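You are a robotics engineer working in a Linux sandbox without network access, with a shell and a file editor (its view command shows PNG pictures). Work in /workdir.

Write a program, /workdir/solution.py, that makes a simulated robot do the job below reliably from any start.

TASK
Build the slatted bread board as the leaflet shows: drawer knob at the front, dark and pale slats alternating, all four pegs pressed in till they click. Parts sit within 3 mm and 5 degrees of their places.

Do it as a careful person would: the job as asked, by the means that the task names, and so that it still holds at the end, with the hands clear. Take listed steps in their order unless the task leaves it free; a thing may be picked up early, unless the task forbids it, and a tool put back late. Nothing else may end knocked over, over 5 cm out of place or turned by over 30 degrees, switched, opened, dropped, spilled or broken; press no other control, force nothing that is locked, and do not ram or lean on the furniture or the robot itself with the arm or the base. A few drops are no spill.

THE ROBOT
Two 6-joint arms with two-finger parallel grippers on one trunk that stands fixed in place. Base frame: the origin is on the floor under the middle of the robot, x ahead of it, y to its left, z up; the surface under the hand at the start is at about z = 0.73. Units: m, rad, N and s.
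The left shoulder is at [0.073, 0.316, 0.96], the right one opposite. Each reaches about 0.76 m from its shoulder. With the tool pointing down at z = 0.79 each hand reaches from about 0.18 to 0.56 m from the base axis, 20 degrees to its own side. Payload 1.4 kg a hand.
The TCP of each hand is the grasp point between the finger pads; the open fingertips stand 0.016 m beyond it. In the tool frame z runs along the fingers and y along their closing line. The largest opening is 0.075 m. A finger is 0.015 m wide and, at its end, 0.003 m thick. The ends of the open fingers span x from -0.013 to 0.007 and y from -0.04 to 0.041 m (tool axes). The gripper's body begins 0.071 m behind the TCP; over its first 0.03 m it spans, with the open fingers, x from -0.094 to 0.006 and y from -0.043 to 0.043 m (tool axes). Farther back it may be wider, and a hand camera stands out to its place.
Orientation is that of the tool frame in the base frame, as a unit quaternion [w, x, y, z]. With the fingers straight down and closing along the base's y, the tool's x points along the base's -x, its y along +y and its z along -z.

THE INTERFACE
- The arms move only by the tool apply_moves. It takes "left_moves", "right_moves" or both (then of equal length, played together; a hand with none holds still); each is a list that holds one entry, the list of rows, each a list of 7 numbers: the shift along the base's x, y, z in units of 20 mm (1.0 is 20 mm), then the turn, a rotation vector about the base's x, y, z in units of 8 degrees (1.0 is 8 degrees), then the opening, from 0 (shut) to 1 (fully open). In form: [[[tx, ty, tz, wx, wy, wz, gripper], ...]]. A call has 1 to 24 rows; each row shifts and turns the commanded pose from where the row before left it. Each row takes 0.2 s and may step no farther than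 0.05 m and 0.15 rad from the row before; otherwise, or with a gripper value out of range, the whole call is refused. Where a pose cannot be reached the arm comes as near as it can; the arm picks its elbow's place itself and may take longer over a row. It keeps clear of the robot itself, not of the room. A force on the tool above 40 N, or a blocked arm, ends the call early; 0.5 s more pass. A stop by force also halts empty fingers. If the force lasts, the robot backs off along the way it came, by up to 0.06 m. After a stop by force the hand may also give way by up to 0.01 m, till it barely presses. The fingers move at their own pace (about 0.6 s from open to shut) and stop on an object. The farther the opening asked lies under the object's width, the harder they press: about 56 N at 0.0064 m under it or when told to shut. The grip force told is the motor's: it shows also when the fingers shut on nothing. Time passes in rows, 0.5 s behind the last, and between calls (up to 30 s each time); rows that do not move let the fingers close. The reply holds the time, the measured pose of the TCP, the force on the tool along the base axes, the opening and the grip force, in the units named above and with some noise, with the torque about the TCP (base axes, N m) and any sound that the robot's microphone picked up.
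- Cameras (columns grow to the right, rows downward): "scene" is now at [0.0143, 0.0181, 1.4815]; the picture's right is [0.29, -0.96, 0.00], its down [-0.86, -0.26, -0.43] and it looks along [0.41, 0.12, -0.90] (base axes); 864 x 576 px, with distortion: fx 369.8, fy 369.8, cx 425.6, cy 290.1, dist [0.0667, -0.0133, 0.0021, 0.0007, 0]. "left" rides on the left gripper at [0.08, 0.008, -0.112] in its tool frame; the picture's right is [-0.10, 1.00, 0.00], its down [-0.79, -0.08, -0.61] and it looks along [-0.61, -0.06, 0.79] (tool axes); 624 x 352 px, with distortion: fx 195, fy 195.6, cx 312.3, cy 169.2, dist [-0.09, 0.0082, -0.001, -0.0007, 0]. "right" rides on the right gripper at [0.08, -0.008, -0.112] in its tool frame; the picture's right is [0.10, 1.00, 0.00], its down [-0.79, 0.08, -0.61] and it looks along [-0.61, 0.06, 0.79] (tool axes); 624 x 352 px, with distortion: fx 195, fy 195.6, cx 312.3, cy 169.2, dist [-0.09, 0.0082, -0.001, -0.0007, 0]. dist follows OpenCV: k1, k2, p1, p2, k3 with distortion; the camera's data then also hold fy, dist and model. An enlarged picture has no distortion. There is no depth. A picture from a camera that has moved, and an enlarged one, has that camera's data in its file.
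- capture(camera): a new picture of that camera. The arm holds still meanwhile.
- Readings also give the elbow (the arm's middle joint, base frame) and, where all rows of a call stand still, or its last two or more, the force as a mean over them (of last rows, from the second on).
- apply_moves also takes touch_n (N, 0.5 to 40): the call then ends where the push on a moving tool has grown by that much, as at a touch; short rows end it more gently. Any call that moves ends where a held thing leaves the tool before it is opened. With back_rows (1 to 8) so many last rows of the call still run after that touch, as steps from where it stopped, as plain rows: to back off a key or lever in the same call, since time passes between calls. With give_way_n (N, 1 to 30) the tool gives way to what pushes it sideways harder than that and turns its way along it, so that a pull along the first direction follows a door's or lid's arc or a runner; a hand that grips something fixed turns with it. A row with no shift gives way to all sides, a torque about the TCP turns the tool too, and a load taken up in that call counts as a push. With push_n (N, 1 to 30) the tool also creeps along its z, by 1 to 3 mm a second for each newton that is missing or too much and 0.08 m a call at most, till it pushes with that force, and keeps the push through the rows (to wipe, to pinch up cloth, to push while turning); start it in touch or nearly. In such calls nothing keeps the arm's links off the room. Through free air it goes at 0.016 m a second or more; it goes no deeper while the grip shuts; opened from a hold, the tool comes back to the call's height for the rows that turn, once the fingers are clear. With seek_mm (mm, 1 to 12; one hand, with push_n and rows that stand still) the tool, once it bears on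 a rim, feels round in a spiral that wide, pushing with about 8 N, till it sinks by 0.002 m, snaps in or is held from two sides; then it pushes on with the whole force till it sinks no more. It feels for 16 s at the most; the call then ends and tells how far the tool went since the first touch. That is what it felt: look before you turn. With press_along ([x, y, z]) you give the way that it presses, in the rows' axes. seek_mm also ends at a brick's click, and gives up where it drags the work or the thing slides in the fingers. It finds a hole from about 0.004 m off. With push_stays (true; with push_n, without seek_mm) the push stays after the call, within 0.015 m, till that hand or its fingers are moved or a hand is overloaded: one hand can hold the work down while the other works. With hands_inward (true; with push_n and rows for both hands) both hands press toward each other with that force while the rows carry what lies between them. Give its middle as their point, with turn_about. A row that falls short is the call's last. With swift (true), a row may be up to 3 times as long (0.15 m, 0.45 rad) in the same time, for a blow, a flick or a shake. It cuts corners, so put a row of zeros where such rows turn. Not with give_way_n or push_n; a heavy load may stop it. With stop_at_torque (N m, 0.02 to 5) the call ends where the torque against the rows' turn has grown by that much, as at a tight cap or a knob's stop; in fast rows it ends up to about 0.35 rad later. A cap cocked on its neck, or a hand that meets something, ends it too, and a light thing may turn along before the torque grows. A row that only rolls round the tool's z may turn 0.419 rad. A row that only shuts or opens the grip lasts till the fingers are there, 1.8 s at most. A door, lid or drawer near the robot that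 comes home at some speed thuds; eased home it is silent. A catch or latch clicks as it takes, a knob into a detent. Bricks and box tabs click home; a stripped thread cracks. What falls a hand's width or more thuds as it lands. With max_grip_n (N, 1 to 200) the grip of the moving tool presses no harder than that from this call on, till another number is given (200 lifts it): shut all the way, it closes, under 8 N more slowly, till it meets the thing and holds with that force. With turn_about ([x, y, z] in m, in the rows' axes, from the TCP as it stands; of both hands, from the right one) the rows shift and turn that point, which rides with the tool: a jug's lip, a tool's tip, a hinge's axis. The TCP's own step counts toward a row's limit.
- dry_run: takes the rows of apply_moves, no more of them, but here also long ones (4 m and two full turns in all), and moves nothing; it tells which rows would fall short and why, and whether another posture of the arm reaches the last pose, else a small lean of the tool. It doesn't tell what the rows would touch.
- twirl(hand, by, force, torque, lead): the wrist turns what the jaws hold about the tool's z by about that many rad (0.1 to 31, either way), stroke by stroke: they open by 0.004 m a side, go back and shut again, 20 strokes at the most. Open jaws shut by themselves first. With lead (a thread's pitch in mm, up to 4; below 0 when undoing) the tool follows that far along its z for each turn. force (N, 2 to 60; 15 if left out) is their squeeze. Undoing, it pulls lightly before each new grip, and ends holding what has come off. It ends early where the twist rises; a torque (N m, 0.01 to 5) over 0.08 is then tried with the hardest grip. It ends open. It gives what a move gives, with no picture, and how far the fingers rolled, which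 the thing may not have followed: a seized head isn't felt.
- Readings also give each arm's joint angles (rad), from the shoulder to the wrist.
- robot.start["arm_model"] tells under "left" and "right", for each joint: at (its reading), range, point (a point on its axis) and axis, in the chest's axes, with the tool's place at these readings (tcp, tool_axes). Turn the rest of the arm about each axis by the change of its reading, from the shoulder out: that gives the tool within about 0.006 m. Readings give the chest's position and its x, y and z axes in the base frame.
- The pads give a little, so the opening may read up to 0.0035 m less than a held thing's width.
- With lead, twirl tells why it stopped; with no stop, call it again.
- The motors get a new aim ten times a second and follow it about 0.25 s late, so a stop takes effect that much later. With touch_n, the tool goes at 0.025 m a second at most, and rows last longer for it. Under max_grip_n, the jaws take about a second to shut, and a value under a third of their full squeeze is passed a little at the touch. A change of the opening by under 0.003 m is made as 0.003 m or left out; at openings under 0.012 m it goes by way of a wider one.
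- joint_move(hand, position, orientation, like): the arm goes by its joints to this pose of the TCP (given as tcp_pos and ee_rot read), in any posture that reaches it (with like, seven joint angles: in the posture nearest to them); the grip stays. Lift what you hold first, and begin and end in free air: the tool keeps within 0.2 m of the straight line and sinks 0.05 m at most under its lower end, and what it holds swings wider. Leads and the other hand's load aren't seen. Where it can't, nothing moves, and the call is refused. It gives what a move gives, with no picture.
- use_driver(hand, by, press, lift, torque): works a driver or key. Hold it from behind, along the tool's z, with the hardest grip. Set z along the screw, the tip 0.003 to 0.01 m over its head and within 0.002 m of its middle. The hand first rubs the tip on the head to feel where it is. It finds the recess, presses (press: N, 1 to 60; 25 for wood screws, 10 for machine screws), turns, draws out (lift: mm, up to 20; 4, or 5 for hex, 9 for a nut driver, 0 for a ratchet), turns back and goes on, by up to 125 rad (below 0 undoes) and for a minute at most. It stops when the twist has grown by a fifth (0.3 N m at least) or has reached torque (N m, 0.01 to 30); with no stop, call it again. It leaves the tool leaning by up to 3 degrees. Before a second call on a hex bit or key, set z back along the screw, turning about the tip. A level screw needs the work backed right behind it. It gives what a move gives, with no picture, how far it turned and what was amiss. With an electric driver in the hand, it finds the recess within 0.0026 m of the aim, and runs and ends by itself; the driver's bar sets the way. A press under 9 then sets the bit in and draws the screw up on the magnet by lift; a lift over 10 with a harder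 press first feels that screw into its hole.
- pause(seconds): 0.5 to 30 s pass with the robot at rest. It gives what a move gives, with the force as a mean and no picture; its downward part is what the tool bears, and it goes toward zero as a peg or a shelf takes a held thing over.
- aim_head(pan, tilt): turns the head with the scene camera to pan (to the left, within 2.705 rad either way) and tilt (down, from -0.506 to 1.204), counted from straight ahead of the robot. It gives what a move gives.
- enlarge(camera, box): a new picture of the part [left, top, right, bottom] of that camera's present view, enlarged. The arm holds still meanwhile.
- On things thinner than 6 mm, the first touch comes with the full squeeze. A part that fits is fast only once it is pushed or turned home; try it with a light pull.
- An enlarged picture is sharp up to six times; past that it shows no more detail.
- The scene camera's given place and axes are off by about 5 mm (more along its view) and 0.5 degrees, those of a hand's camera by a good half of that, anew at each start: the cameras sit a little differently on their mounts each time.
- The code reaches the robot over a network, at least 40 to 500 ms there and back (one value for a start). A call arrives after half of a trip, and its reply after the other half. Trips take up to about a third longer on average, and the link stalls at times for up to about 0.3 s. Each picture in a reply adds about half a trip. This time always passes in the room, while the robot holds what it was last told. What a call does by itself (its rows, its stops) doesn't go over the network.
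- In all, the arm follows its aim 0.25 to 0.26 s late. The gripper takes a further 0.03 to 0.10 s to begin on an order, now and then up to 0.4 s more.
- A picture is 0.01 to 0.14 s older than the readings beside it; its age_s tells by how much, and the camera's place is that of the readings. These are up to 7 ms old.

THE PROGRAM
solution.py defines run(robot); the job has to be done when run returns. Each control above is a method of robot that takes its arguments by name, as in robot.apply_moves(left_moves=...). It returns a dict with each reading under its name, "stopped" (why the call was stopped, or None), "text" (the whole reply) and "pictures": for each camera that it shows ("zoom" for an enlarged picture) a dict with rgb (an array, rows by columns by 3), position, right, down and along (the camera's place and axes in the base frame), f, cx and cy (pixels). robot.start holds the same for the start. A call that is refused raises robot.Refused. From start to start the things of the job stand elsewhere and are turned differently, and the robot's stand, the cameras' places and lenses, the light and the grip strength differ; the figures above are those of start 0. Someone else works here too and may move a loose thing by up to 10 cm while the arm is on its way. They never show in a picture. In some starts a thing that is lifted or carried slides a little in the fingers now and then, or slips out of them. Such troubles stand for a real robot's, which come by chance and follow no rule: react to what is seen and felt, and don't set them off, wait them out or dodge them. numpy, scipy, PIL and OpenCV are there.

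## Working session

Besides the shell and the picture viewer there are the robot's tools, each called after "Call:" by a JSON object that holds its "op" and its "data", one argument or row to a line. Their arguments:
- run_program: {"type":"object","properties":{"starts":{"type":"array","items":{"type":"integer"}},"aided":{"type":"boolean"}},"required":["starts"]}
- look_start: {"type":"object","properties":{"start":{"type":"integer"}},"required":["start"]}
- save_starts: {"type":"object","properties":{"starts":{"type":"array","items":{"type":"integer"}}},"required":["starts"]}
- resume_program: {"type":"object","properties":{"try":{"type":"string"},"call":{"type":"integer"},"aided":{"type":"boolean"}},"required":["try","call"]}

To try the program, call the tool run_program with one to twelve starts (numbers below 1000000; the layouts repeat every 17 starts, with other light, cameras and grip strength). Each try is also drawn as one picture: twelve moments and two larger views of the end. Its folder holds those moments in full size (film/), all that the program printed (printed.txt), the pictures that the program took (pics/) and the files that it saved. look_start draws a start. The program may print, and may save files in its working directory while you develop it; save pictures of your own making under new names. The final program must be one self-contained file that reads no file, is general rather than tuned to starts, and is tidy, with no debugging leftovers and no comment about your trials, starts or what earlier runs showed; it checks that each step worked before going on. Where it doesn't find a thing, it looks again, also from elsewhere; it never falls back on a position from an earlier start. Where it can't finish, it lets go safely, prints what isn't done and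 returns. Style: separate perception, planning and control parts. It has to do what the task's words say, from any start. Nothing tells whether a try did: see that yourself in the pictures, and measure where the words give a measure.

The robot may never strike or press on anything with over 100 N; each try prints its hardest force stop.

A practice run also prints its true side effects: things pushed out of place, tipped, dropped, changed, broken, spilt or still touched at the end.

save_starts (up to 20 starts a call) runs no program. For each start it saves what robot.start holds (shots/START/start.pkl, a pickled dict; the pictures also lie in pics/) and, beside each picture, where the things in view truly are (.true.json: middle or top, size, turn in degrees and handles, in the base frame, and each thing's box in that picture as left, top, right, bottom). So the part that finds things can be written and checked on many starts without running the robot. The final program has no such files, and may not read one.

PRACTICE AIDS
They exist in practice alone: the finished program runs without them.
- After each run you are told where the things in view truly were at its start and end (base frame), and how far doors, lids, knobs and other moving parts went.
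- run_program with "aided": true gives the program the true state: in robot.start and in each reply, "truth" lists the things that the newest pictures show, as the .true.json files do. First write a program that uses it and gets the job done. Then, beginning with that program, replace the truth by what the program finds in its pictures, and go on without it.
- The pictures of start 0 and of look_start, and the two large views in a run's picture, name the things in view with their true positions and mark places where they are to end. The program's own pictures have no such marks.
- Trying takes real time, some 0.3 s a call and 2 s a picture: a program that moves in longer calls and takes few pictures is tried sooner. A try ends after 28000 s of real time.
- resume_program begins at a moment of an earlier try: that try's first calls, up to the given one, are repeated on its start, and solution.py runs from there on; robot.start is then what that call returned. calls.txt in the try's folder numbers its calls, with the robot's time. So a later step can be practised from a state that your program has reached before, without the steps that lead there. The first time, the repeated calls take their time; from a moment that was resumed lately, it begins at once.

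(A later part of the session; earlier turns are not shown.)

```bash
cd /workdir && cat src/40_plan.py
```

```text
# ---------------------------------------------------------------------------
# Planning: grasps, resting places and routes
# ---------------------------------------------------------------------------

# site: a frame on the part at the fingertips' level, with y along what is gripped;
# shifts: where along it to grip, toward the hand's camera (best first, then the range);
# spares: by how much the fingers open beyond the width, if there is room
Grip = namedtuple("Grip", "width site shifts spares rolls")
SLAT_GRIP = Grip(12, pose((0, 0, 2 * MM)), (25, -20, 50), (14, 7), (0, 8, 15, 22))
GRIPS = {
    "rail": Grip(24, pose((0, 0, 7 * MM)), (35, -15, 70), (20, 9), (0, 8)),
    "back": Grip(16, pose((0, 0, 12.5 * MM)), (5, -25, 45), (18, 9), (0, 8, 15, 22)),
    "drawer": Grip(8.8, flat_pose(0, -111.25 * MM, 7 * MM, np.pi / 2), (30, -55, 55), (16, 8), (0, 8)),
    "dark": SLAT_GRIP,
    "pale": SLAT_GRIP,
    "keeper": Grip(24, pose((0, 0, 3 * MM)), (35, -15, 70), (14, 7), (0, 8, 14, 20)),
    "peg": Grip(16, pose((0, 0, 56 * MM)), None, (12, 7), (0,)),
}
ONTO = pose(R=np.array([[0.0, 1, 0], [1, 0, 0], [0, 0, -1]]))
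TIP = 16 * MM
FINGERTIP = np.array([5, 0, 15.5]) * MM
HOVER = 45 * MM
LETTING_GO = 6 * MM

# Tool poses in a part's frame, what each costs in sight and hold, and the width that it grips
Grasps = namedtuple("Grasps", "poses costs widths")
# rest is where the part is to be put down for a new grasp, or None
Move = namedtuple("Move", "cost hand part grasp width roll rest")
# A flat strip that is taken with a roll stays cocked between the pads
REGRASP_COST, COCKING_COST, WEDGING_COST = 5.0, 10.0, 12.0


def bar_grasps(grip):
    best, first, last = grip.shifts
    for pitch, shift, spin in itertools.product(range(-30, 36, 5), range(first, last + 1, 10), (0, np.pi)):
        tips = pose((0, shift * MM, 6 * MM * abs(np.sin(pitch * DEG))))
        yield (grip.site @ turn(z=spin) @ tips @ ONTO @ turn(y=-pitch * DEG) @ pose((0, 0, -TIP)),
               abs(pitch) / 15 + (max(abs(pitch) - 15, 0) / 12) ** 2 + ((shift - best) / 25) ** 2,
               grip.width * MM)


def head_grasps(grip):
    """With the pitch at zero the peg points along the fingers; above zero the camera sees its tip."""
    for pitch, spin in itertools.product(range(-10, 61, 5), range(0, 360, 20)):
        depth = (2.7 if 25 <= pitch < 65 else 4.5) * MM
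        yield (grip.site @ turn(z=spin * DEG) @ ONTO @ turn(y=-pitch * DEG) @ pose((0, 0, depth - TIP)),
               abs(pitch - 15) / 20 + max(pitch - 25, 0) / 10 + max(pitch - 50, 0) / 4, grip.width * MM)


def lying_grasps():
    """Ways to lift a lying peg out of a tight spot: by its head, by its shaft or between its ends."""
    holds, spots = [], ((56, 16, 0), (60, 16, 0.7), (16, 8, 1), (7, 8, 1.3))
    for (z, width, cost), pitch, lean, spin in itertools.product(
            spots, range(55, 130, 10), (0, 10, -10, 20, -20), (0, np.pi)):
        holds.append((pose((0, 0, z * MM)) @ turn(z=lean * DEG) @ ONTO @ turn(y=pitch * DEG) @ turn(z=spin),
                      cost + abs(pitch - 85) / 25 + abs(lean) / 8, width * MM))
    for lean, flip in itertools.product(range(-30, 31, 6), (1, -1)):
        holds.append((pose((0, 0, PEG_LENGTH / 2 * MM)) @ turn(z=lean * DEG) @ ONTO @ turn(y=np.pi / 2)
                      @ turn(z=flip * np.pi / 2), 2.5 + abs(lean) / 12, PEG_LENGTH * MM))
    for T, cost, width in holds:
        lying = lying_peg(0, 0, 0, 0) @ T
        T = T @ pose((-np.clip(-12 * lying[2, 0], -3, 3) * MM, 0, 0))
        corners = [(x * MM, y * (width / 2 + 6 * MM), 0) for x in (-5.3, 6.5) for y in (-1, 1)]
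        height = carry(lying_peg(0, 0, 0, 0) @ T, corners)[:, 2].min()
        depth = min((height - 0.7 * MM) / -lying[2, 2], 5 * MM)
        if depth > 0.8 * MM:
            yield T @ pose((0, 0, depth - TIP)), cost + max(3 - depth / MM, 0), width


def tabulated(grasps):
    return Grasps(*map(np.array, zip(*grasps)))


GRASPS = {kind: tabulated((head_grasps if kind == "peg" else bar_grasps)(grip)) for kind, grip in GRIPS.items()}
LYING_GRASPS = tabulated(lying_grasps())
TOWING_GRASPS = tabulated(bar_grasps(GRIPS["rail"]._replace(shifts=(-25, -45, 85))))
SKINS = {kind: SHAPES[kind].skin(7 * MM) for kind in GRIPS}
FINGER_SKIN = np.vstack([(lambda p: p[p[:, 2] > -15 * MM])(FINGERS[1].skin(3 * MM)),
                         (lambda p: p[p[:, 2] <= -15 * MM])(FINGERS[1].skin(9 * MM))])
BODY_SKIN = np.vstack([PALM.skin(16 * MM), CAMERA_ARM.skin(12 * MM)])


def gripper_points(opening, wedging=False):
    """Points on the gripper, and the room that each wants around it.

    Wedging fingers need room for their tips alone: farther up they may nudge a loose thing aside.
    """
    finger = FINGER_SKIN + (0, opening / 2, 0)
    points = np.vstack([finger, finger * (1, -1, 1), BODY_SKIN])
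    up = TIP - points[:, 2]
    wanted = np.clip(0.9 * MM + 0.06 * up, 0, 7 * MM)
    return points, np.where(wedging & (up < 35 * MM), 0.5 * MM - 0.25 * up, wanted)


def off_the_trunk(points):
    """How far points are from the robot's own column and shoulders."""
    x, y, z = points.T
    return np.minimum(np.hypot(x, y) - 0.17, np.max([x - 0.135, np.abs(y) - 0.44, z - 0.97], 0)).min()


def off_the_mats(rests):
    """Parts show less well against the bare table."""
    return 1.5 * (rests[:, 2, 3] < TABLE_Z + 6 * MM)


class Planner:
    """Chooses how to take parts and where to put them, clear of all that is on the table."""

    def __init__(self, hands, table):
        self.hands, self.table = hands, table

    def margin(self, points):
        """How far points in the room are within the fence and off the robot's trunk."""
        (right, left, ahead), low, high = self.table.fence, points.min(0), points.max(0)
        return min(low[1] - right, left - high[1], ahead - high[0], off_the_trunk(points))

    def into_bounds(self, points, margin):
        """The level shift that gives points such a margin."""
        (right, left, ahead), low, high = self.table.fence, points.min(0), points.max(0)
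        return (1.2 * max(margin - off_the_trunk(points), 0) - max(margin + high[0] - ahead, 0),
                max(margin + right - low[1], 0) - max(margin + high[1] - left, 0))

    def gap(self, points, wanted, without=()):
        """By how much points in the room miss the table and all on it, beyond the room they want."""
        wanted = np.broadcast_to(wanted, len(points))
        gap = (points[:, 2] - TABLE_Z - wanted).min()
        near = points[:, 2] - wanted < TABLE_Z + 0.11
        points, wanted = points[near], wanted[near]
        for body in self.table.obstacles() if len(points) else ():
            if body in without:
                continue
            local, (a, b) = carry(inverse(body.T), points), body.shape.bounds
            if body.kind in ROUND:
                local = np.c_[np.hypot(local[:, 0], local[:, 1]), 0 * local[:, 1], local[:, 2]]
            some = np.maximum(a - local, local - b).max(1) - wanted < gap
            if some.any():
                blocks, local = body.shape.blocks, local[some, None]
                outside = np.maximum(blocks[:, 0] - local, local - blocks[:, 1]).max(2).min(1)
                gap = min(gap, (outside - wanted[some]).min())
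        return gap

    def clear(self, T, opening, without=(), wedging=False):
        points, wanted = gripper_points(opening, wedging)
        points = carry(T, points)
        return self.margin(points) > 7 * MM and self.gap(points, wanted, without) > 0

    @staticmethod
    def strain(hand, T):
        """The cost of working at tool poses: higher where a step went wrong, infinite out of reach."""
        room = hand.model.room(T)
        above = hand.model.room(pose(UP * 0.6 * HOVER) @ T)
        cost = (np.maximum(0.22 - room, 0) / 0.1) ** 2 + (np.maximum(0.11 - room, 0) / 0.035) ** 2
        for bad in hand.mishaps:
            cost = cost + 2.0 * ((np.linalg.norm(T[..., :2, 3] - bad[:2, 3], axis=-1) < 15 * MM)
                                 & (np.linalg.norm(T[..., :3, :3] - bad[:3, :3], axis=(-1, -2)) < 0.2))
        return np.where((room > 0.025) & (above > 0), cost, np.inf)

    def strains(self, hand, places, grasps):
        """The strain for each of a part's places with each grasp."""
        return np.vstack([self.strain(hand, places[k:k + 50, None] @ grasps.poses)
                          for k in range(0, len(places), 50)])

    @staticmethod
    def rolled(part, grasp, roll):
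        """The tool's pose for a grasp, leant about the part's length; the part then follows."""
        site = GRIPS[part.kind].site @ pose((0, 0, 4 * MM))
        return part.T @ site @ turn(y=roll * DEG) @ inverse(site) @ grasp

    def picks(self, hand, part, grasps):
        """For each grasp of a part where it lies: the cost, and the roll that it needs."""
        rolls = np.array([sign * r for r in GRIPS[part.kind].rolls for sign in (1, -1)][1:])
        cost = np.array([self.strain(hand, self.rolled(part, grasps.poses, r)) + abs(r) / 3.5 for r in rolls])
        if part.kind == "peg" and grasps is not LYING_GRASPS:
            cost[:, np.abs((part.T @ grasps.poses)[:, 2, 1]) > 0.12] = np.inf
        return cost.min(0) + grasps.costs, rolls[cost.argmin(0)]

    def opening_for(self, part, T, width):
        """The widest opening with which the fingers fit round a part, or None."""
        openings = (width + spare * MM for spare in GRIPS[part.kind].spares)
        return next((opening for opening in openings if self.clear(T, opening)), None)

    def tightness(self, part, grasp, roll, width):
        """What it costs to get the fingers round a part where it lies."""
        T = self.rolled(part, grasp, roll)
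        if self.opening_for(part, T, width) is not None:
            return 0.0
        return WEDGING_COST if self.clear(T, width + LETTING_GO, wedging=True) else np.inf

    def can_leave(self, part, goal, grasp, width):
        """Whether the fingers fit, and can open, with a part at a goal."""
        before = part.local
        part.put(goal)
        fits = self.clear(goal @ grasp, width + LETTING_GO)
        part.local = before
        return fits

    def direct(self, part, goals, grasps=None):
        """The cheapest way of taking a part to one of the goals in one grasp."""
        grasps, best = grasps or GRASPS[part.kind], None
        for hand in self.hands:
            (pick, rolls), tried = self.picks(hand, part, grasps), set()
            if part.kind == "keeper":
                pick = pick + COCKING_COST * (np.abs(rolls) > 10)
            total = pick + self.strains(hand, goals, grasps)
            for _ in range(800):
                g, n = np.unravel_index(total.argmin(), total.shape)
                grasp, width = grasps.poses[n], grasps.widths[n]
                if total[g, n] >= (best.cost if best else np.inf):
                    break
                if n not in tried:
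                    tried.add(n)
                    total[:, n] += self.tightness(part, grasp, rolls[n], width)
                elif not self.can_leave(part, goals[g], grasp, width):
                    total[g, n] = np.inf
                else:
                    best = Move(total[g, n], hand, part, grasp, width, rolls[n], None)
        return best

    def rests(self, part):
        """Poses in which a part can be put down on something level and free."""
        low, high = self.table.area
        xs, ys = np.arange(low[0], high[0], 20 * MM), np.arange(low[1], high[1], 20 * MM)
        a, b = part.shape.bounds
        overhang = 0 if part.kind == "peg" else 5
        if part.kind == "peg":
            lying, a, b = lying_peg(0, 0, 0, 0), (-8 * MM, -31 * MM), (8 * MM, 31 * MM)
        else:
            lying = pose((-(a[0] + b[0]) / 2, -(a[1] + b[1]) / 2, 0))
            a, b = -(b - a) / 2, (b - a) / 2
        levels, blocked = self.table.floor_plan(part)
        outline = np.array([(x, y) for x in np.linspace(a[0] - 8 * MM, b[0] + 8 * MM, 5)
                            for y in np.linspace(a[1] - 8 * MM, b[1] + 8 * MM, 25)])
        middles, poses = np.array(list(itertools.product(xs, ys))), []
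        for yaw in np.arange(0, 360, 15) * DEG:
            cells = self.table.cells(middles[:, None] + outline @ rotation(UP * yaw)[:2, :2].T)
            under, middle = levels[cells], levels[self.table.cells(middles)]
            level = np.abs(under - middle[:, None]) < MM
            bearing = level.reshape(len(middles), 5, 25)[:, :, overhang:25 - overhang].all((1, 2))
            good = bearing & (level | (under < middle[:, None])).all(1) & ~blocked[cells].any(1)
            poses += [flat_pose(*xy, z, yaw) @ lying for xy, z in zip(middles[good], middle[good])]
        return np.array(poses).reshape(-1, 4, 4)

    def finishing(self, hand, part, goals, grasps):
        """For each grasp: the cost of leaving a part at the best of the goals."""
        costs = self.strains(hand, goals, grasps)
        return np.array([next((costs[g, n] for g in np.argsort(costs[:, n])[:24] if np.isfinite(costs[g, n])
                               and self.can_leave(part, goals[g], grasp, width)), np.inf)
                         for n, (grasp, width) in enumerate(zip(grasps.poses, grasps.widths))]) + grasps.costs

    def by_way_of(self, part, goals):
        """The first of two moves that take a part to a goal with a new grasp in between."""
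        first = second = GRASPS[part.kind]
        rests = self.rests(part)
        if not len(rests) or (part.kind == "peg" and part.T[2, 2] > 0.5):
            return None
        if part.kind == "peg":
            _, closing, pointing = (rests[0] @ second.poses)[:, 2, :3].T
            level = (np.abs(closing) < 0.12) & (pointing < -0.79)
            first, second = LYING_GRASPS, Grasps(*(column[level] for column in second))
        rests = rests[np.random.default_rng(0).permutation(len(rests))[:1500]]
        way = np.linalg.norm(rests[:, :2, 3] - goals[0, :2, 3], axis=1) / 0.3 + off_the_mats(rests)
        picks = [self.picks(hand, part, first) for hand in self.hands]
        there = np.array([self.strains(hand, rests, first) + pick for hand, (pick, _) in zip(self.hands, picks)])
        on = np.array([self.strains(hand, rests, second) + self.finishing(hand, part, goals, second)
                       for hand in self.hands])
        tried = set()
        for _ in range(1500):
            total = there.min((0, 2)) + on.min((0, 2)) + way
            k = total.argmin()
            if not np.isfinite(total[k]):
                break
            i, n = np.unravel_index(there[:, k].argmin(), there[:, k].shape)
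            j, m = np.unravel_index(on[:, k].argmin(), on[:, k].shape)
            grasp, width, roll = first.poses[n], first.widths[n], picks[i][1][n]
            if (i, n) not in tried:
                tried.add((i, n))
                there[i, :, n] += self.tightness(part, grasp, roll, width)
            elif not self.can_leave(part, rests[k], grasp, width):
                there[:, k, n] = np.inf
            elif not self.can_leave(part, rests[k], second.poses[m], second.widths[m] + 6 * MM):
                on[:, k, m] = np.inf
            else:
                return Move(total[k] + REGRASP_COST, self.hands[i], part, grasp, width, roll, rests[k])
        return None

    def move_for(self, parts, goals):
        """The next move that brings one of the parts toward one of the goals, or None."""
        moves = [m for m in (self.direct(part, goals) for part in parts) if m]
        for part in parts:
            if min([m.cost for m in moves if m.rest is None] + [np.inf]) > REGRASP_COST + 3 and all(
                    m.rest is None for m in moves):
                moves += [m for m in [self.by_way_of(part, goals)] if m]
        return min(moves, key=lambda move: move.cost, default=None)

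    def goal_for(self, hand, goals, drop=4 * MM):
        """The number of the nearest goal that suits the way in which the load is held, or None.

        The fingers have to fit with the load no higher over the goal than it may drop.
        """
        part, opening = hand.load, hand.load_width + LETTING_GO
        tools = goals @ inverse(part.local)
        way = np.linalg.norm(goals[:, :3, 3] - part.T[:3, 3], axis=1) / 0.3
        twist = np.linalg.norm(goals[:, :3, :3] - part.T[:3, :3], axis=(1, 2)) / 10
        costs = np.where(tools[:, 2, 2] < -0.4, self.strain(hand, tools), np.inf)
        costs += way + twist + off_the_mats(goals)
        return next((k for k in np.argsort(costs)[:800] if np.isfinite(costs[k])
                     and self.clear(shifted(tools[k], UP * drop), opening, [part])), None)

    def rest_for(self, hand):
        """A free place for the load as it is held; a peg that can't be laid down goes into an empty holder."""
        choices = [self.rests(hand.load)]
        if hand.load.kind == "peg":
            pegs = [peg.T[:3, 3] for peg in self.table.loose("peg")]
            empty = [holder for holder in self.table.of_kind("holder")
                     if all(np.linalg.norm(peg - holder.T[:3, 3]) > 5 * MM for peg in pegs)]
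            choices.append(np.array([holder.T @ turn(z=spin * DEG)
                                     for holder in empty for spin in range(0, 360, 20)]))
        for drop, rests in itertools.product((4 * MM, 12 * MM), filter(len, choices)):
            k = self.goal_for(hand, rests, drop)
            if k is not None:
                return rests[k]
        raise Setback("there is no place for the %s" % hand.load.kind)

    def press_for(self, peg):
        """The hand and the tool's pose for shut fingertips on a peg's head.

        The soft wrist gives way least if its joints stand straight over the fingertips.
        """
        head, options = carry(peg.T, (0, 0, PEG_LENGTH * MM)), []
        for hand, lean, yaw in itertools.product(self.hands, range(0, 31, 3), range(0, 360, 20)):
            kinematics = hand.model.kinematics
            sideways = unit(np.cross(head - kinematics.foot, UP))
            in_line = pose(R=aligning(unit(FINGERTIP - kinematics.wrist), UP))
            T = (pose(head) @ turn(*sideways * lean * DEG) @ turn(z=yaw * DEG)
                 @ ONTO @ in_line @ pose(-FINGERTIP))
            lever = np.abs(kinematics.jacobian(T, FINGERTIP)[2, 3:]).sum()
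            options.append((self.strain(hand, T) + lever / (8 * MM) + 1.5 * hand.parked, hand, T))
        for cost, hand, T in sorted(options, key=lambda option: option[0]):
            if np.isfinite(cost) and self.clear(T, 0.0, [peg]):
                return hand, T
        raise Setback("no hand can press the peg")

    def route(self, hand, goal):
        """Legs of tool poses from where the hand is to a goal: up, across as low as is safe, down."""
        start, (points, _) = hand.frame.T, gripper_points(hand.opening)
        if hand.load:
            points = np.vstack([points[::3], carry(hand.load.local, SKINS[hand.load.kind])])
        swing = yaw_of(goal @ inverse(start))
        ends = [carry(T, points) for T in (start, goal)]
        margin, options = min(14 * MM, *map(self.margin, ends)), []
        least_room = min(0.01, *hand.model.room(np.array([start, goal])) - 0.005)
        for height in min(end[:, 2].min() for end in ends) + np.arange(0, 0.16, 0.015):
            for winding in sorted(swing + np.array([0, 2, -2]) * np.pi, key=abs)[:2]:
                across = [self.eased(hand, T, points, height, margin)
                          for T in self.sweep(hand, start, goal, winding)]
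                room = hand.model.room(np.array(across)).min() - least_room
                if room < -0.04:
                    continue
                gap = min(min(self.gap(passing, 14 * MM, [hand.load]), self.margin(passing) - margin + 3 * MM)
                          for passing in (carry(T, points) for T in across))
                legs = [[start, across[0]], across, [across[-1], goal]]
                if gap > 0 and room > 0:
                    return legs
                if gap > -10 * MM:
                    options.append((min(gap, 0) + 0.25 * min(room, 0), legs))
        if not options:
            raise Setback("no clear way for the %s hand" % hand.side)
        return max(options, key=lambda option: option[0])[1]

    @staticmethod
    def sweep(hand, start, goal, winding):
        """Poses with the wrist on a straight line and the tool turning about the vertical."""
        wrist = hand.model.kinematics.wrist
        a, b = carry(start, wrist), carry(goal, wrist)
        rest = rotvec(inverse(turn(z=winding) @ start) @ goal)
        count = int(np.linalg.norm(b - a) / 0.02 + (abs(winding) + np.linalg.norm(rest)) / 0.12) + 2
        return [pose(a + t * (b - a), turn(z=t * winding) @ start @ turn(*t * rest)) @ pose(-wrist)
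                for t in np.linspace(0, 1, count)]

    def eased(self, hand, T, points, height, margin):
        """A pose raised over a height and kept in bounds; a folded arm is let out, another leant outward."""
        kinematics, options = hand.model.kinematics, []
        outward = unit((T[:3, 3] - kinematics.foot) * (1, 1, 0))
        folded = kinematics.joints(T)[2] > 2.2
        for step in range(16):
            eased = (shifted(T, outward * step * 4 * MM) if folded else
                     pose(T[:3, 3], turn(*np.cross(outward, UP) * step * 2 * DEG) @ T))
            eased[2, 3] += max(height - carry(eased, points)[:, 2].min(), 0)
            eased[:2, 3] += self.into_bounds(carry(eased, points), margin)
            options.append((hand.model.room(eased), eased))
            if options[-1][0] > 0.04:
                break
        return max(options, key=lambda option: option[0])[1]
```

```bash
cd /workdir && cat src/25_find.py src/27_table.py
```

```text
# ---------------------------------------------------------------------------
# Perception: finding the parts in the scene camera's pictures
# ---------------------------------------------------------------------------

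def hues(rgb):
    """Log brightness, red against blue, and green against both."""
    log = np.log(np.asarray(rgb, np.float32) + 8)
    r, g, b = log[..., 0], log[..., 1], log[..., 2]
    return np.stack([(r + g + b) / 3, r - b, g - (r + b) / 2], -1)


def ramp(x, low, high):
    return np.clip((x - low) / (high - low), 0, 1)


def likeness(colour, hue):
    """How like a material each pixel is; hue is taken relative to the mats' hue."""
    light, red, green = np.moveaxis(hue, -1, 0)
    plain = ramp(np.abs(green - 0.03), 0.17, 0.09)
    return {
        "mat": lambda: ramp(red, 0.25, 0.12) * ramp(light, -0.9, -0.55) * plain,
        "wood": lambda: ramp(red, 0.7, 0.88) * ramp(light, -0.9, -0.3) * plain,
        "pale": lambda: ramp(np.abs(red - 0.42), 0.22, 0.1) * ramp(light, 0.05, 0.45) * plain,
        "dark": lambda: (ramp(red, 0.28, 0.42) * ramp(light, -0.05, -0.25)
                         * ramp(np.abs(green + 0.1), 0.15, 0.07)),
        "green": lambda: ramp(green, 0.12, 0.2),
        "red": lambda: ramp(green, -0.2, -0.3) * ramp(red, 0.7, 0.95),
    }[colour]()


class PlanView:
    """Pictures of one camera, laid flat onto level planes over the table."""

    CELL = 2 * MM

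    def __init__(self, views, low, high):
        self.views, self.low = views, np.array(low, float)
        self.eye = views[0].frame.T[:3, 3]
        xs, ys = (np.arange(a, b, self.CELL) for a, b in zip(low, high))
        self.xy = np.stack(np.meshgrid(xs, ys, indexing="ij"), -1)
        hue = self.hue(TABLE_Z)
        lit = hue[hue[..., 0] > 4.3]
        self.mat_hue = np.median(lit[lit[:, 1] < np.percentile(lit[:, 1], 3) + 0.1], axis=0)

    def hue(self, z):
        points = np.dstack([self.xy, np.full(self.xy.shape[:2], z)])
        rgb = np.zeros(points.shape, np.float32)
        for view in self.views:
            rgb = np.where(view.shows(points, 0)[..., None], view.sample(view.project(points)[0]), rgb)
        return hues(rgb)

    def outline(self, z, corners):
        """The cells round what some points cover of the plane at z."""
        rays = corners - self.eye
        flat = self.eye[:2] + rays[:, :2] * (z - self.eye[2]) / np.minimum(rays[:, 2:], -0.05)
        return cv2.convexHull(np.rint((flat - self.low) / self.CELL).astype(np.int32)[:, ::-1].copy())

    def uncovered(self, z, known):
        """Where on the plane at z none of the known bodies shows."""
        mask = np.zeros(self.xy.shape[:2], np.uint8)
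        for body in known:
            for corners in body.shape.pieces:
                cv2.fillConvexPoly(mask, self.outline(z, carry(body.T, corners)), 1)
        return cv2.dilate(mask, np.ones((3, 3))) == 0

    def map(self, colour, z, known):
        """Likeness to a colour on the plane at z, without what the known bodies explain."""
        return (likeness(colour, self.hue(z) - self.mat_hue) * self.uncovered(z, known)).astype(np.float32)

    def clutter(self, z, known):
        """Patches between edges that the known bodies don't explain; wood on wood shows by these alone."""
        grounds = [body for body in known if body.kind in ("mat", "base")]
        within = np.zeros(self.xy.shape[:2], np.uint8)
        cv2.fillConvexPoly(within, self.outline(z, np.vstack([body.corners for body in grounds])), 1)
        within = cv2.dilate(within, np.ones((21, 21)))
        for body in grounds:
            pieces = [body.shape.pieces[0][1::2], *body.shape.pieces]
            cv2.polylines(within, [self.outline(z, carry(body.T, piece)) for piece in pieces], True, 0, 5)
        steepness = np.linalg.norm(np.gradient(self.hue(z), axis=(0, 1)), axis=(0, 3))
        edges = ramp(steepness, 0.05, 0.11) * within * self.uncovered(z, [b for b in known if b not in grounds])
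        return cv2.morphologyEx(edges.astype(np.float32), cv2.MORPH_CLOSE,
                                cv2.getStructuringElement(cv2.MORPH_ELLIPSE, (9, 9)))

    def matches(self, picture, inside, size, yaws, count):
        """The best places (x, y, yaw) of a figure; inside(x, y, margin) draws it in mm."""
        steps = np.arange(-size, size + 1, self.CELL / MM)
        x, y = np.meshgrid(steps, steps, indexing="ij")
        best, best_yaw = np.full(picture.shape, -1.0), np.zeros(picture.shape)
        for yaw in yaws:
            u, v = x * np.cos(yaw) + y * np.sin(yaw), y * np.cos(yaw) - x * np.sin(yaw)
            core, rim = inside(u, v, 0), inside(u, v, 9) & ~inside(u, v, 2)
            kernel = (core / core.sum() - 0.8 * rim / rim.sum()).astype(np.float32)
            score = cv2.filter2D(picture, -1, kernel, borderType=cv2.BORDER_CONSTANT)
            best_yaw[score > best] = yaw
            best = np.maximum(best, score)
        found = []
        for _ in range(count):
            cell = np.unravel_index(best.argmax(), best.shape)
            if best[cell] < 0.15:
                break
            middle, yaw = self.xy[cell], best_yaw[cell]
            found.append((*middle, yaw))
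            dx, dy = np.moveaxis((self.xy - middle) / MM, -1, 0)
            best[inside(dx * np.cos(yaw) + dy * np.sin(yaw),
                        dy * np.cos(yaw) - dx * np.sin(yaw), 3)] = -1
        return found


def rectangle(half_x, half_y, middle_y=0):
    return lambda x, y, m: (np.abs(x) <= half_x + m) & (np.abs(y - middle_y) <= half_y + m)


def disc(radius):
    return lambda x, y, m: np.hypot(x, y) <= radius + m


def peg_figure(x, y, margin):
    """A lying peg, seen about its middle, with the head toward +y."""
    return rectangle(4, 31)(x, y, margin) | rectangle(8, 6, 25)(x, y, margin)


def lying_peg(x, y, z, yaw):
    """The pose of a peg that lies on its head's rim and its tip, given its middle."""
    return (flat_pose(x, y, z + 6.3 * MM, yaw) @ turn(x=-85.3 * DEG)
            @ pose((0, 0, -PEG_LENGTH / 2 * MM)))


Figure = namedtuple("Figure", "colour inside middle height yaws quarters")
ANY_YAW = range(0, 180, 3)
FIGURES = {
    "mat": Figure("mat", rectangle(165, 160), 0, MAT_HEIGHT, range(-30, 31, 3), (0,)),
    "base": Figure("wood", rectangle(100, 110), 0, BASE_TOP, ANY_YAW, (0, 1, 2, 3)),
    "drawer": Figure("green", rectangle(74, 103), -11, 16, ANY_YAW, (0, 2)),
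    "rail": Figure("wood", rectangle(12, 110), 0, 28, ANY_YAW, (0, 2)),
    "back": Figure("wood", rectangle(8, 75), 0, 26, ANY_YAW, (0,)),
    "keeper": Figure("dark", rectangle(12, 110), 0, 7, ANY_YAW, (0,)),
    "dark": Figure("dark", rectangle(6, 94), 0, 9, ANY_YAW, (0,)),
    "pale": Figure("pale", rectangle(6, 94), 0, 12, ANY_YAW, (0,)),
    "full holder": Figure("red", disc(9), 0, 54, (0,), (0,)),
    "holder": Figure("pale", disc(10), 0, 28, (0,), (0,)),
    "peg": Figure("red", peg_figure, 0, 6, range(0, 360, 10), (0, 2)),
}
KIT = {"base": 1, "drawer": 1, "rail": 2, "back": 1, "keeper": 2, "dark": 4, "pale": 3, "peg": 4}
BARS = ("rail", "back", "keeper", "dark", "pale")
TIPPED = {"rail": (0, 90, -90), "back": (0, 90)}
RACKED, RACK_Z = ("keeper", "dark", "pale"), TABLE_Z + 16 * MM


def plane_of(kind):
    """The height at which a thing's figure shows if it lies as it is laid out."""
    return TABLE_Z + (FIGURES[kind].height + (0 if kind in ("mat", "base") else MAT_HEIGHT)) * MM


def on_rack(body):
    return body.kind in RACKED and abs(body.T[2, 3] - RACK_Z) < 2 * MM


def leeway(body, shift, angle):
    """The spread of a body's pose if it may only slide and turn on what it rests on."""
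    if body.kind == "peg" and abs(body.T[2, 2]) < 0.5:
        return spread((shift, 0.2, shift), (0.3, 3 * angle, 0.01))
    if body.kind in ROUND:
        angle = 0.01
    upward = np.abs(body.T[2, :3]) > 0.7
    return spread(np.where(upward, 0.05, shift), np.where(upward, angle, 0.02))


def footprint_has(body, xy, margin=0.0):
    low, high = body.shape.bounds
    local = (np.asarray(xy)[..., :2] - body.T[:2, 3]) @ body.T[:2, :2]
    return ((local > low[:2] - margin) & (local < high[:2] + margin)).all(-1)


def ground_z(bodies, xy):
    """The height of the table, mat or base at a place."""
    tops = [b.corners[:8, 2].max() for b in bodies
            if b.kind in ("mat", "base") and footprint_has(b, xy)]
    return max(tops + [TABLE_Z])


def heights(bodies, xy):
    """The height of the highest thing at each of some places."""
    above = np.r_[xy.mean(0), TABLE_Z + 50]
    rays = np.c_[xy, np.full(len(xy), TABLE_Z)] - above
    return above[2] + cast(above, rays, bodies)[0] * rays[:, 2]


def resting(bodies, kind, x, y, yaw, roll=0.0):
    """The pose in which a part, rolled about its length, comes to lie on what is there."""
    corners = carry(turn(y=roll), SHAPES[kind].corners)
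    low, high = corners.min(0), corners.max(0)
    across, along = np.meshgrid(np.linspace(-0.45, 0.45, 3) * (high - low)[0],
                                np.linspace(-0.49, 0.49, 61) * (high - low)[1])
    xy = np.c_[across.ravel(), along.ravel()] @ rotation(UP * yaw)[:2, :2].T + (x, y)
    under = heights(bodies, xy).reshape(along.shape).max(1)
    slopes = np.linspace(-0.4, 0.4, 161)
    levels = (under - slopes[:, None] * along[:, 0]).max(1)
    k = np.argmin(levels + 1e-3 * np.abs(slopes))
    return (flat_pose(x, y, levels[k], yaw) @ turn(x=np.arctan(slopes[k]))
            @ pose((-(low[0] + high[0]) / 2, -(low[1] + high[1]) / 2, -low[2])) @ turn(y=roll))


class Finder:
    """Proposes poses from colour and keeps those that the edges bear out."""

    def __init__(self, plan, bodies, racks=()):
        self.plan, self.bodies, self.racks = plan, bodies, list(racks)
        self.decoys = []  # finds that the hands have shown to be false

    def find(self, kind, count, least=0.55):
        """Adds up to count more bodies of a kind; gives the new ones."""
        if count <= 0:
            return []
        figure = FIGURES[kind]
        explained = [b for b in self.bodies if b.kind not in ("mat", "robot")
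                     and (b.kind != "base" or figure.colour == "wood")]
        explained += self.decoys + self.racks * (figure.colour == "pale")
        plane, found = plane_of(kind), []
        for x, y, yaw in self.matches(kind, self.plan.map(figure.colour, plane, explained), 2 * count + 3):
            found += self.try_poses(kind, self.guesses(kind, plane, x, y, yaw), least)
            if len(found) == count:
                break
        return found

    def matches(self, kind, picture, count):
        size = int(np.linalg.norm(np.ptp(SHAPES[kind].corners, axis=0)) / MM / 4) * 2 + 14
        return self.plan.matches(picture, FIGURES[kind].inside, size, np.array(FIGURES[kind].yaws) * DEG, count)

    def find_by_outline(self, kind):
        """Looks for a bar that doesn't stand out by its colour."""
        picture = self.plan.clutter(plane_of(kind), self.bodies + self.racks + self.decoys)
        for x, y, yaw in self.matches(kind, picture, 2):
            found = self.find_about(kind, x, y, yaw + np.array(FIGURES[kind].quarters) * np.pi / 2, 0.66)
            if found:
                return found
        return []

    def find_near(self, lost, least=0.6):
        """Looks round the place where a part was last known to be."""
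        if lost.kind == "peg":
            return []
        return self.find_about(lost.kind, *lost.centre[:2], [yaw_of(lost.T)], least, [lost.T])

    def find_about(self, kind, x, y, yaws, least, more=()):
        """Tries a part at a place in all ways that it can lie, then a step to each side."""
        under = self.bodies + self.racks
        for step in (0, 1):
            poses = list(more)
            for yaw, across, along, swing in itertools.product(yaws, *[range(-step, step + 1)] * 3):
                xy = (x, y) + rotation(UP * yaw)[:2, :2] @ (across * 16 * MM, along * 16 * MM)
                poses += [resting(under, kind, *xy, yaw + swing * 8 * DEG, roll * DEG)
                          for roll in TIPPED.get(kind, (0,))]
            found = self.try_poses(kind, poses, least + 0.12 * (1 - step))
            if found:
                return found
        return []

    def try_poses(self, kind, poses, least):
        """Adds a body at the pose that is borne out best, if that is good enough."""
        trials = [Body(kind, T) for T in poses]
        if not trials:
            return []
        shares = [self.settle(body) for body in trials]
        best = np.argmax([s + 0.1 * on_rack(b) - 0.25 * (s > 0.3 and self.unsound(b))
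                          for s, b in zip(shares, trials)])
        body, share = trials[best], shares[best]
        if 0.3 < share < 0.8 and kind in KIT and kind != "base":
            share = self.try_tilted(body, share)
        if share < least or self.clashes(body, self.decoys):
            return []
        self.bodies.append(body)
        return [body]

    def on_base(self, xy):
        return any(b.kind == "base" and footprint_has(b, xy, 10 * MM) for b in self.bodies)

    def guesses(self, kind, plane, x, y, yaw):
        figure, eye = FIGURES[kind], self.plan.eye
        levels = [TABLE_Z if kind in ("mat", "base") else ground_z(self.bodies, (x, y))]
        if kind in RACKED and abs(levels[0] - TABLE_Z - MAT_HEIGHT * MM) < MM:
            levels.append(RACK_Z)
        if kind == "peg":
            levels += [TABLE_Z + z * MM for z in (RAIL_TOP, KEEPER_TOP) if self.on_base((x, y))]
        elif kind in ROUND and self.on_base((x, y)):
            return
        for z, quarter in itertools.product(levels, figure.quarters):
            xy = eye[:2] + ((x, y) - eye[:2]) * (z + figure.height * MM - eye[2]) / (plane - eye[2])
            heading = yaw + quarter * np.pi / 2
            yield (lying_peg(*xy, z, heading) if kind == "peg"
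                   else flat_pose(*xy, z, heading) @ pose((0, -figure.middle * MM, 0)))
        if kind in TIPPED or kind == "drawer" or (kind in RACKED and self.racks):
            rolls = TIPPED.get(kind, (0,)) if self.racks else (0,)
            for quarter, roll in itertools.product(figure.quarters, rolls):
                xy = x, y
                for _ in range(3):
                    T = resting(self.bodies + self.racks, kind, *xy, yaw + quarter * np.pi / 2, roll * DEG)
                    z = T[2, 3] + figure.height * MM
                    xy = eye[:2] + ((x, y) - eye[:2]) * (z - eye[2]) / (plane - eye[2])
                yield T

    def fit(self, body, freedom):
        return Fit(self.plan.views, self.bodies + [body], {body: freedom}, [body])

    def settle(self, body):
        """Fits a body from a rough pose; gives the share of its edges that is borne out."""
        fit = self.fit(body, leeway(body, 5, 2)).search(14 * MM, 600)
        share, count = fit.refine(5 * MM, 3 * MM, 1.9 * MM).support()
        return share if count > 15 else 0.0

    def unsound(self, body):
        """Whether a part would hover over, or reach into, what is under it."""
        if body.kind not in KIT or body.kind in ("base", "peg") or (on_rack(body) and not self.racks):
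            return False
        T, under = body.T, [b for b in self.bodies + self.racks if b is not body]
        poses = (resting(under, body.kind, *body.centre[:2] + aside, np.arctan2(-T[0, 1], T[1, 1]),
                         np.arctan2(-T[2, 0], T[2, 2]))
                 for aside in np.array([(0, 0), (4, 4), (4, -4), (-4, 4), (-4, -4)]) * MM)
        return all(np.abs(body.corners - carry(P, body.shape.corners))[:, 2].max() > 4 * MM for P in poses)

    def try_tilted(self, body, share):
        """A part may rest with one end on something."""
        fit = self.fit(body, spread(4, (2.5, 2.5, 0.01) if body.kind == "peg" else (2.5, 1.5, 2)))
        tilted = fit.refine(6 * MM, 4 * MM, 3 * MM, 1.9 * MM).support()[0]
        if tilted < share + (0.25 if self.unsound(body) else 0.12):
            fit.undo()
            return share
        return tilted

    def clashes(self, body, more=()):
        """Whether a body's axis runs inside another one, so that it is a double."""
        low, high = body.shape.bounds
        along = np.eye(3)[np.argmax(high - low)] * (high - low).max()
        axis = carry(body.T, (low + high) / 2 + np.linspace(-0.4, 0.4, 9)[:, None] * along)
        for other in [*self.bodies, *self.racks, *more]:
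            if other.kind not in ("mat", "base", "robot", "drawer") or other.kind == body.kind:
                local = carry(inverse(other.T), axis)[:, None]
                blocks = other.shape.blocks if other.kind == "rack" else np.array([other.shape.bounds])
                if ((local > blocks[:, 0]) & (local < blocks[:, 1])).all(2).any(1).sum() > 4:
                    return True
        return False

    def lacks(self, kind):
        """How many of a kind are still to be found; each peg has a holder."""
        return KIT.get(kind, KIT["peg"]) - sum(b.kind == kind for b in self.bodies)

    def replace(self, body, least):
        """Swaps a doubtful body for one that is borne out well; tells if there is such a one."""
        self.bodies.remove(body)
        found = self.find(body.kind, 1, least)
        self.bodies += [] if found else [body]
        return bool(found)

    def restore(self, body):
        if not self.clashes(body):
            self.bodies.append(body)

    def find_kit(self):
        """Looks for every part that isn't known."""
        for kind in list(KIT)[1:-1]:
            self.find(kind, self.lacks(kind))
        if self.lacks("peg"):
            empty = [b for b in self.bodies if b.kind == "holder" and not self.has_peg(b)]
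            self.bodies[:] = [b for b in self.bodies if b not in empty]
            for full in self.find("full holder", self.lacks("peg"), 0.6):
                self.bodies.remove(full)
                self.bodies += [Body("holder", full.T), Body("peg", full.T)]
            for holder in empty:
                if self.lacks("holder"):
                    self.restore(holder)
            self.find("holder", self.lacks("holder"))
            self.find("peg", self.lacks("peg"))

    def has_peg(self, holder):
        return any(b.kind == "peg" and np.linalg.norm(b.T[:3, 3] - holder.T[:3, 3]) < 5 * MM
                   for b in self.bodies)


class Table:
    """What is known to be on the table."""

    CELL = 4 * MM

    def __init__(self):
        self.bodies, self.racks, self.lost, self.base = [], [], [], None
        self.area = np.array([0.12, -0.75]), np.array([0.8, 0.8])
        self.fence = -0.45, 1.0, 0.7  # to the right, to the left and ahead

    def of_kind(self, *kinds):
        return [b for b in self.bodies if b.kind in kinds]

    def loose(self, *kinds):
        return [b for b in self.of_kind(*kinds) if b.parent is None]

    def nearest(self, kind, point):
        return min(self.of_kind(kind), key=lambda b: np.linalg.norm(b.centre - point))

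    def board(self):
        return [b for b in self.bodies if self.base in b.chain()]

    def is_astray(self, part):
        """Whether a part lies loose on the board."""
        return part.parent is None and footprint_has(self.base, part.centre, 10 * MM)

    def obstacles(self):
        return self.bodies + self.racks

    def bound(self):
        """Keeps the work over the mats and the kit: a wall or the leaflet may stand beyond them."""
        mats = np.vstack([mat.corners for mat in self.of_kind("mat")])[:, :2]
        things = np.vstack([body.corners for body in self.bodies])[:, :2]
        self.area = mats.min(0) - (0.08, 0.1), mats.max(0) + (0.08, 0.1)
        low = np.minimum(mats.min(0) - 0.09, things.min(0) - 0.04)
        high = np.maximum(mats.max(0) + (0.1, 0.15), things.max(0) + 0.04)
        self.fence = min(low[1], -0.42), max(high[1], 0.6), high[0]

    def add_racks(self):
        """Slats and keeper strips lie across two bars each."""
        for kinds in (("dark", "pale"), ("keeper",)):
            parts = [b for b in self.of_kind(*kinds) if on_rack(b)]
            if not parts:
                continue
            heading = np.median([(yaw_of(b.T) + np.pi / 2) % np.pi - np.pi / 2 for b in parts])
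            across, along = (np.array([b.T[:2, 3] for b in parts]) @ rotation(UP * heading)[:2, :2]).T
            shape = Shape()
            for y in np.median(along) / MM + np.array([-60, 60]):
                shape.box((across.min() / MM - 24, across.max() / MM + 24), (y - 5, y + 5), (-8, 0), "pale")
            self.racks.append(Body("rack", flat_pose(0, 0, RACK_Z, heading), shape=shape))

    def cells(self, xy):
        low, high = self.area
        return tuple(np.moveaxis(np.rint((np.clip(xy, low, high) - low) / self.CELL).astype(int), -1, 0))

    def floor_plan(self, part):
        """The height of what a part could be put on, and where something else is in the way."""
        size = np.array(self.cells(self.area[1])) + 1
        levels, blocked = np.full(size, TABLE_Z, np.float32), np.ones(size, np.uint8)

        def draw(picture, points, value):
            outline = np.array(self.cells(points[:, :2]), np.int32).T[:, ::-1].copy()
            cv2.fillConvexPoly(picture, cv2.convexHull(outline), float(value))

        mats = np.vstack([mat.corners for mat in self.of_kind("mat")])
        for shift in (-0.02, 0.0):
            draw(blocked, mats + (shift, 0, 0), 0)
        for body in self.obstacles():
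            for k, piece in enumerate(body.shape.pieces if body is not part else ()):
                points = carry(body.T, piece)
                if body.kind in ("mat", "base") and k == 0:
                    draw(levels, points, points[:, 2].max())
                elif np.ptp(piece[:, 2]) > 1.2 * MM:
                    draw(blocked, points, 1)
        return levels, blocked > 0
```

```bash
cd /workdir/dev && cat t114.py lib.py snap.py snaplib.py; ls /workdir/runs | sed 's/_.*//' | sort | uniq -c; ls /workdir/runs/019_start158
```

```text
# replays the start of a run up to the finger calibration and shows the fit
import sys,os,pickle,copy,types
from lib import *
import lib
class Stop(BaseException): pass
class Replay:
    Refused=KeyError
    def __init__(s,run): s.start,s.L=pickle.load(open(f'/workdir/runs/{run}/log.pkl','rb')); s.k=0
    def __getattr__(s,name):
        if name.startswith('__'): raise AttributeError(name)
        def call(**kw):
            n,_,r=s.L[s.k]; s.k+=1
            if n!=name: print('diverged'); raise Stop()
            return r
        return call
run=sys.argv[1]; r=Replay(run); job=Job(r); ims=[]
def ff(self,hand):
    view, seen = hand.picture(TIP_VIEW), hand.camera.T
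    tips = Frame(hand.frame.T)
    fingers = [Body("finger", f.local, tips, f.shape) for f in hand.fingers.values()]
    fit = Fit([view], self.table.bodies + fingers, {tips: spread(3, 0.02)}, fingers)
    ims.append(wire(view,fingers))
    print(r.k,fit.search(9 * MM, 800).refine(3 * MM, 1.5 * MM, 0.8 * MM).support(),six(fit.strayed()),hand.width)
    ims.append(draw(fit)); raise Stop()
Eyes.find_fingers=ff
try: job.work()
except Stop: pass
cv2.imwrite('/workdir/tmp/a.png',grid(ims,1))
import glob,os,pickle,json,time,sys
os.environ.setdefault('OMP_NUM_THREADS','1'); os.environ.setdefault('OPENBLAS_NUM_THREADS','1')
for _f in sorted(glob.glob('/workdir/src/*.py')): exec(compile(open(_f).read(),_f,'exec'))
np.set_printoptions(precision=2,suppress=True,linewidth=170)
def draw(fit,k=0,sc=2):
    e=fit.edges[k]; im=cv2.resize(e.view.rgb[:,:,::-1],None,fx=sc,fy=sc,interpolation=cv2.INTER_CUBIC)
    d,w=e.peaks(); mv=e.linearise([])[0]
    ok=((np.abs(d-mv[:,None])<2.2*e.noise[:,None])&(w>0.3)).any(1)
    for uv,o in zip(e.uv+mv[:,None]*e.normal,ok):
        cv2.circle(im,tuple(np.round(((uv+0.5)*sc-0.5)*8).astype(int)),10,(0,255,0) if o else (255,0,255),-1,cv2.LINE_AA,3)
    return im
def grid(ims,nc):
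    h=max(i.shape[0] for i in ims); w=max(i.shape[1] for i in ims)
    ims=[np.pad(i,((0,h-i.shape[0]),(0,w-i.shape[1]),(0,0))) for i in ims]
    while len(ims)%nc: ims.append(np.zeros_like(ims[0]))
    return np.vstack([np.hstack(ims[i:i+nc]) for i in range(0,len(ims),nc)])
KIND={'bread board base':'base','notched rail':'rail','back rail':'back','crumb drawer':'drawer','dark slat':'dark','pale slat':'pale','keeper strip':'keeper','locking peg':'peg'}
def truth_bodies(truth):
    out=[]
    for t in truth:
        k=KIND[t['name']]
        if t['tilt']>1: continue
        a=t['yaw']*DEG+(np.pi/2 if k in('back','dark','pale') else 0)
        T=flat_pose(t['centre'][0],t['centre'][1],t['foot_top_z'][0],a)
        if k=='drawer': T=T@pose((0,0.0195,0))
        out.append(Body(k,T))
    return out
def six(v): return np.r_[v[:3]*1e3,v[3:]/DEG]
def undist(p):
    K=np.array([[p['f'],0,p['cx']],[0,p['fy'],p['cy']],[0,0,1]]); K2=K.copy(); K2[1,1]=p['f']
    return dict(p,rgb=cv2.undistort(p['rgb'],K,np.array(p['dist'],float),None,K2))
def survey_tiles(tiles,verbose=True):
    cam=Frame(camera_pose(tiles[0])); views=[View(p,cam) for p in tiles]
    area=(0.15,-0.56),(0.72,0.70); B=[]; F=Finder(PlanView(views,*area),B); t=time.time()
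    F.find('mat',2,0.35); F.find('base',1,0.45)
    free={cam:spread(5,0.5)}; free.update({b:leeway(b,5,2) for b in B})
    f=Fit(views,B,free).refine(5*MM,3*MM,1.9*MM)
    F.plan=PlanView(views,*area); F.find_kit()
    free={cam:spread(5,0.5)}; free.update({b:leeway(b,5,2) for b in B})
    f=Fit(views,B,free).refine(3*MM,1.9*MM)
    if verbose:
        print('time',time.time()-t,F.plan.mat_hue,six(f.strayed()[:6]))
        for b in B: print(b.kind,b.centre*1e3,round(yaw_of(b.T)/DEG,1),round(angle_between(b.T[:3,2],UP)/DEG,1),np.round(f.support([b]),2))
    return cam,views,B,f
def compare(B,truth):
    out=[]
    for t in truth:
        c=[b for b in B if b.kind==KIND[t['name']]]
        if not c: out.append((t['name'],None)); continue
        b=min(c,key=lambda b:np.linalg.norm(b.centre-t['centre'])); out.append((t['name'],(b.centre-t['centre'])*1e3))
    return out
def wire(view,bodies,sc=2,im=None,col=(0,255,255)):
    if im is None: im=cv2.resize(view.rgb[:,:,::-1],None,fx=sc,fy=sc,interpolation=cv2.INTER_CUBIC)
    for b in bodies:
        pts,_=outline_points(view,b,3)
        if not len(pts): continue
        W=carry(b.T,pts); ok=view.shows(W); uv,d=view.project(W[ok])
        if not len(uv): continue
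        met=cast(view.frame.T[:3,3],view.rays(uv),bodies)[0]
        for p in uv[met>d-0.002]: cv2.circle(im,tuple(np.round(((p+0.5)*sc-0.5)*8).astype(int)),5,col,-1,cv2.LINE_AA,3)
    return im
# snapshots of the whole job just before chosen methods of a logged run (replayed with the run's own code)
import os,sys,pickle,copy,types
os.environ.setdefault('OMP_NUM_THREADS','1'); os.environ.setdefault('OPENBLAS_NUM_THREADS','1')
run=sys.argv[1]
src=open(f'/workdir/runs/{run}/solution.py').read()
body,tail=src.split('# ======================= development only')
lib=types.ModuleType('lib'); sys.modules['lib']=lib
exec(compile(body,'run','exec'),lib.__dict__)
for line in tail.split('\n'):
    if line.startswith(('PATIENCE','del STEPS')): exec(line,lib.__dict__)
class Stop(BaseException): pass
class Replay:
    Refused=KeyError
    def __init__(s): s.start,s.L=pickle.load(open(f'/workdir/runs/{run}/log.pkl','rb')); s.k=0
    def __getattr__(s,name):
        if name.startswith('__'): raise AttributeError(name)
        def call(**kw):
            if s.k>=min(len(s.L),int(os.environ.get("MAXK",9999))): raise Stop()
            n,_,r=s.L[s.k]; s.k+=1
            if n!=name: print('diverged at',s.k,n,name); raise Stop()
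            return r
        return call
    def __deepcopy__(s,memo): return None
lib.Shape.__deepcopy__=lambda s,memo:s
def view_copy(s,memo):
    v=lib.View.__new__(lib.View); v.__dict__.update(s.__dict__); v.frame=copy.deepcopy(s.frame,memo); v.image=None; return v
lib.View.__deepcopy__=view_copy
def hand_copy(s,memo):
    v=lib.Hand.__new__(lib.Hand); memo[id(s)]=v
    for k,x in s.__dict__.items(): v.__dict__[k]=x if k=='lens' else None if k in('robot','reply') else copy.deepcopy(x,memo)
    return v
lib.Hand.__deepcopy__=hand_copy
r=Replay(); job=lib.Job(r); out=[]
def hook(cls,name):
    f=getattr(cls,name)
    def g(self,*a,**k):
        e=job.eyes
        out.append((r.k,name,copy.deepcopy(dict(table=job.table,hands=job.hands,tiles=e.tiles,scene=e.scene,done=job.done,checked=job.checked,args=a,kw=k,view=getattr(job,'last',None)))))
        return f(self,*a,**k)
    setattr(cls,name,g)
pic=lib.Hand.picture
def picture(s,*a,**k): job.last=pic(s,*a,**k); return job.last
lib.Hand.picture=picture
for cls,names in ((lib.Eyes,'find_part find_load find_depth survey follow_board mind_neighbours'),(lib.Planner,'goal_for move_for route'),(lib.Skills,'way_in pass_gate is_below grip let_go')):
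    for n in names.split():
        if hasattr(cls,n): hook(cls,n)
try:
    if not job.work(): job.give_up()
except Stop: pass
pickle.dump(out,open(f'/workdir/snaps/{run}.pkl','wb')); print(run,len(out),r.k,len(r.L))
from lib import *
import lib,copy,functools
Shape.__deepcopy__=lambda s,memo:s
class Old:
    def __new__(cls,*a): o=object.__new__(cls); o.t=a; return o
class U(pickle.Unpickler):
    def find_class(s,m,n):
        if m=='lib': return lib.__dict__.get(n,Old)
        return super().find_class(m,n)
def lit(v):
    if isinstance(v,(list,tuple)): return [lit(x) for x in v]
    if isinstance(v,View) and v.image is None: v.image=cv2.GaussianBlur(v.rgb.astype(np.float32),(0,0),0.7)
    return v
class Snap: pass
def snaps(run,tag=None,calls=None):
    for k,name,d in U(open(f'/workdir/snaps/{run}.pkl','rb')).load():
        if (tag and name not in tag.split()) or (calls and k not in calls): continue
        s=Snap(); s.__dict__.update(d); s.k,s.tag,s.run=k,name,run
        for v in [s.view,*s.args,*s.tiles]: lit(v)
        for b in s.table.bodies:
            if b.kind in SHAPES: b.shape=SHAPES[b.kind]
        s.eyes=Eyes(None,s.hands,s.table); s.eyes.tiles,s.eyes.scene=s.tiles,s.scene
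        s.planner=Planner(s.hands,s.table); s.skills=Skills(s.hands,s.table,s.eyes,s.planner)
        yield s
def snap(run,tag,k): return next(snaps(run,tag,[k]))
def say(*w): print('  ',*[np.round(x,2) if isinstance(x,(float,np.ndarray,tuple)) else x for x in w])
def label(im,t): cv2.putText(im,t,(5,18),0,0.5,(0,0,0),3); cv2.putText(im,t,(5,18),0,0.5,(0,255,255),1); return im
R10=['010_start%d'%s for s in (1,3,6,7,8,9,11,14,15,16)]
R11=['011_start%d'%s for s in (17,18,19,21,22,23,25,29,30,31,33)]
NAME={v:k for k,v in KIND.items()}
@functools.lru_cache(2)
def truths(run):
    f=f'/workdir/snaps/{run}.truth'
    if not os.path.exists(f):
        S,L=pickle.load(open(f'/workdir/runs/{run}/log.pkl','rb'))
        pickle.dump([r.get('truth',[]) for r in [S]+[x[2] for x in L]],open(f,'wb'))
    return pickle.load(open(f,'rb'))
def true_base(run,k):
    T=truths(run)
    for j in sorted(range(len(T)),key=lambda j:(j>k)*1000+abs(j-k)):
        for t in T[j]:
            if 'base' in t['name']: return t
def true_centre(s,part):
    """true centre of the like thing nearest to part, in the model's room frame (anchored on the base)"""
    B=true_base(s.run,s.k); b=s.table.base.T
    yaw=yaw_of(b); dy=(B['yaw']*DEG-yaw+np.pi/2)%np.pi-np.pi/2
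    dy=0 if abs(dy)<1.2*DEG else dy
    M=flat_pose(*b[:2,3],TABLE_Z,-dy)@inverse(flat_pose(*B['centre'][:2],TABLE_Z,0))
    c=[(carry(M,t['centre']),t) for t in truths(s.run)[s.k] if t['name']==NAME[part.kind]]
    return min(c,key=lambda x:np.linalg.norm(x[0]-part.centre),default=(None,None))
def error(s,part):
    c,t=true_centre(s,part)
    if c is None: return None
    R=part.T[:3,:3] if part.kind!='peg' else np.eye(3)
    return np.r_[(part.centre-c)@R/MM,np.degrees(np.arccos(np.clip(part.T[2,2],-1,1)))-t['tilt']]
      1 002
      1 003
      1 004
      4 005
      1 006
      3 007
      4 008
      6 009
     10 010
     12 011
     12 012
     12 013
      1 014
     12 015
     12 016
     12 017
     12 018
     12 019
calls.txt
film
film.png
log.pkl
notes.txt
pics
printed.txt
solution.py
```

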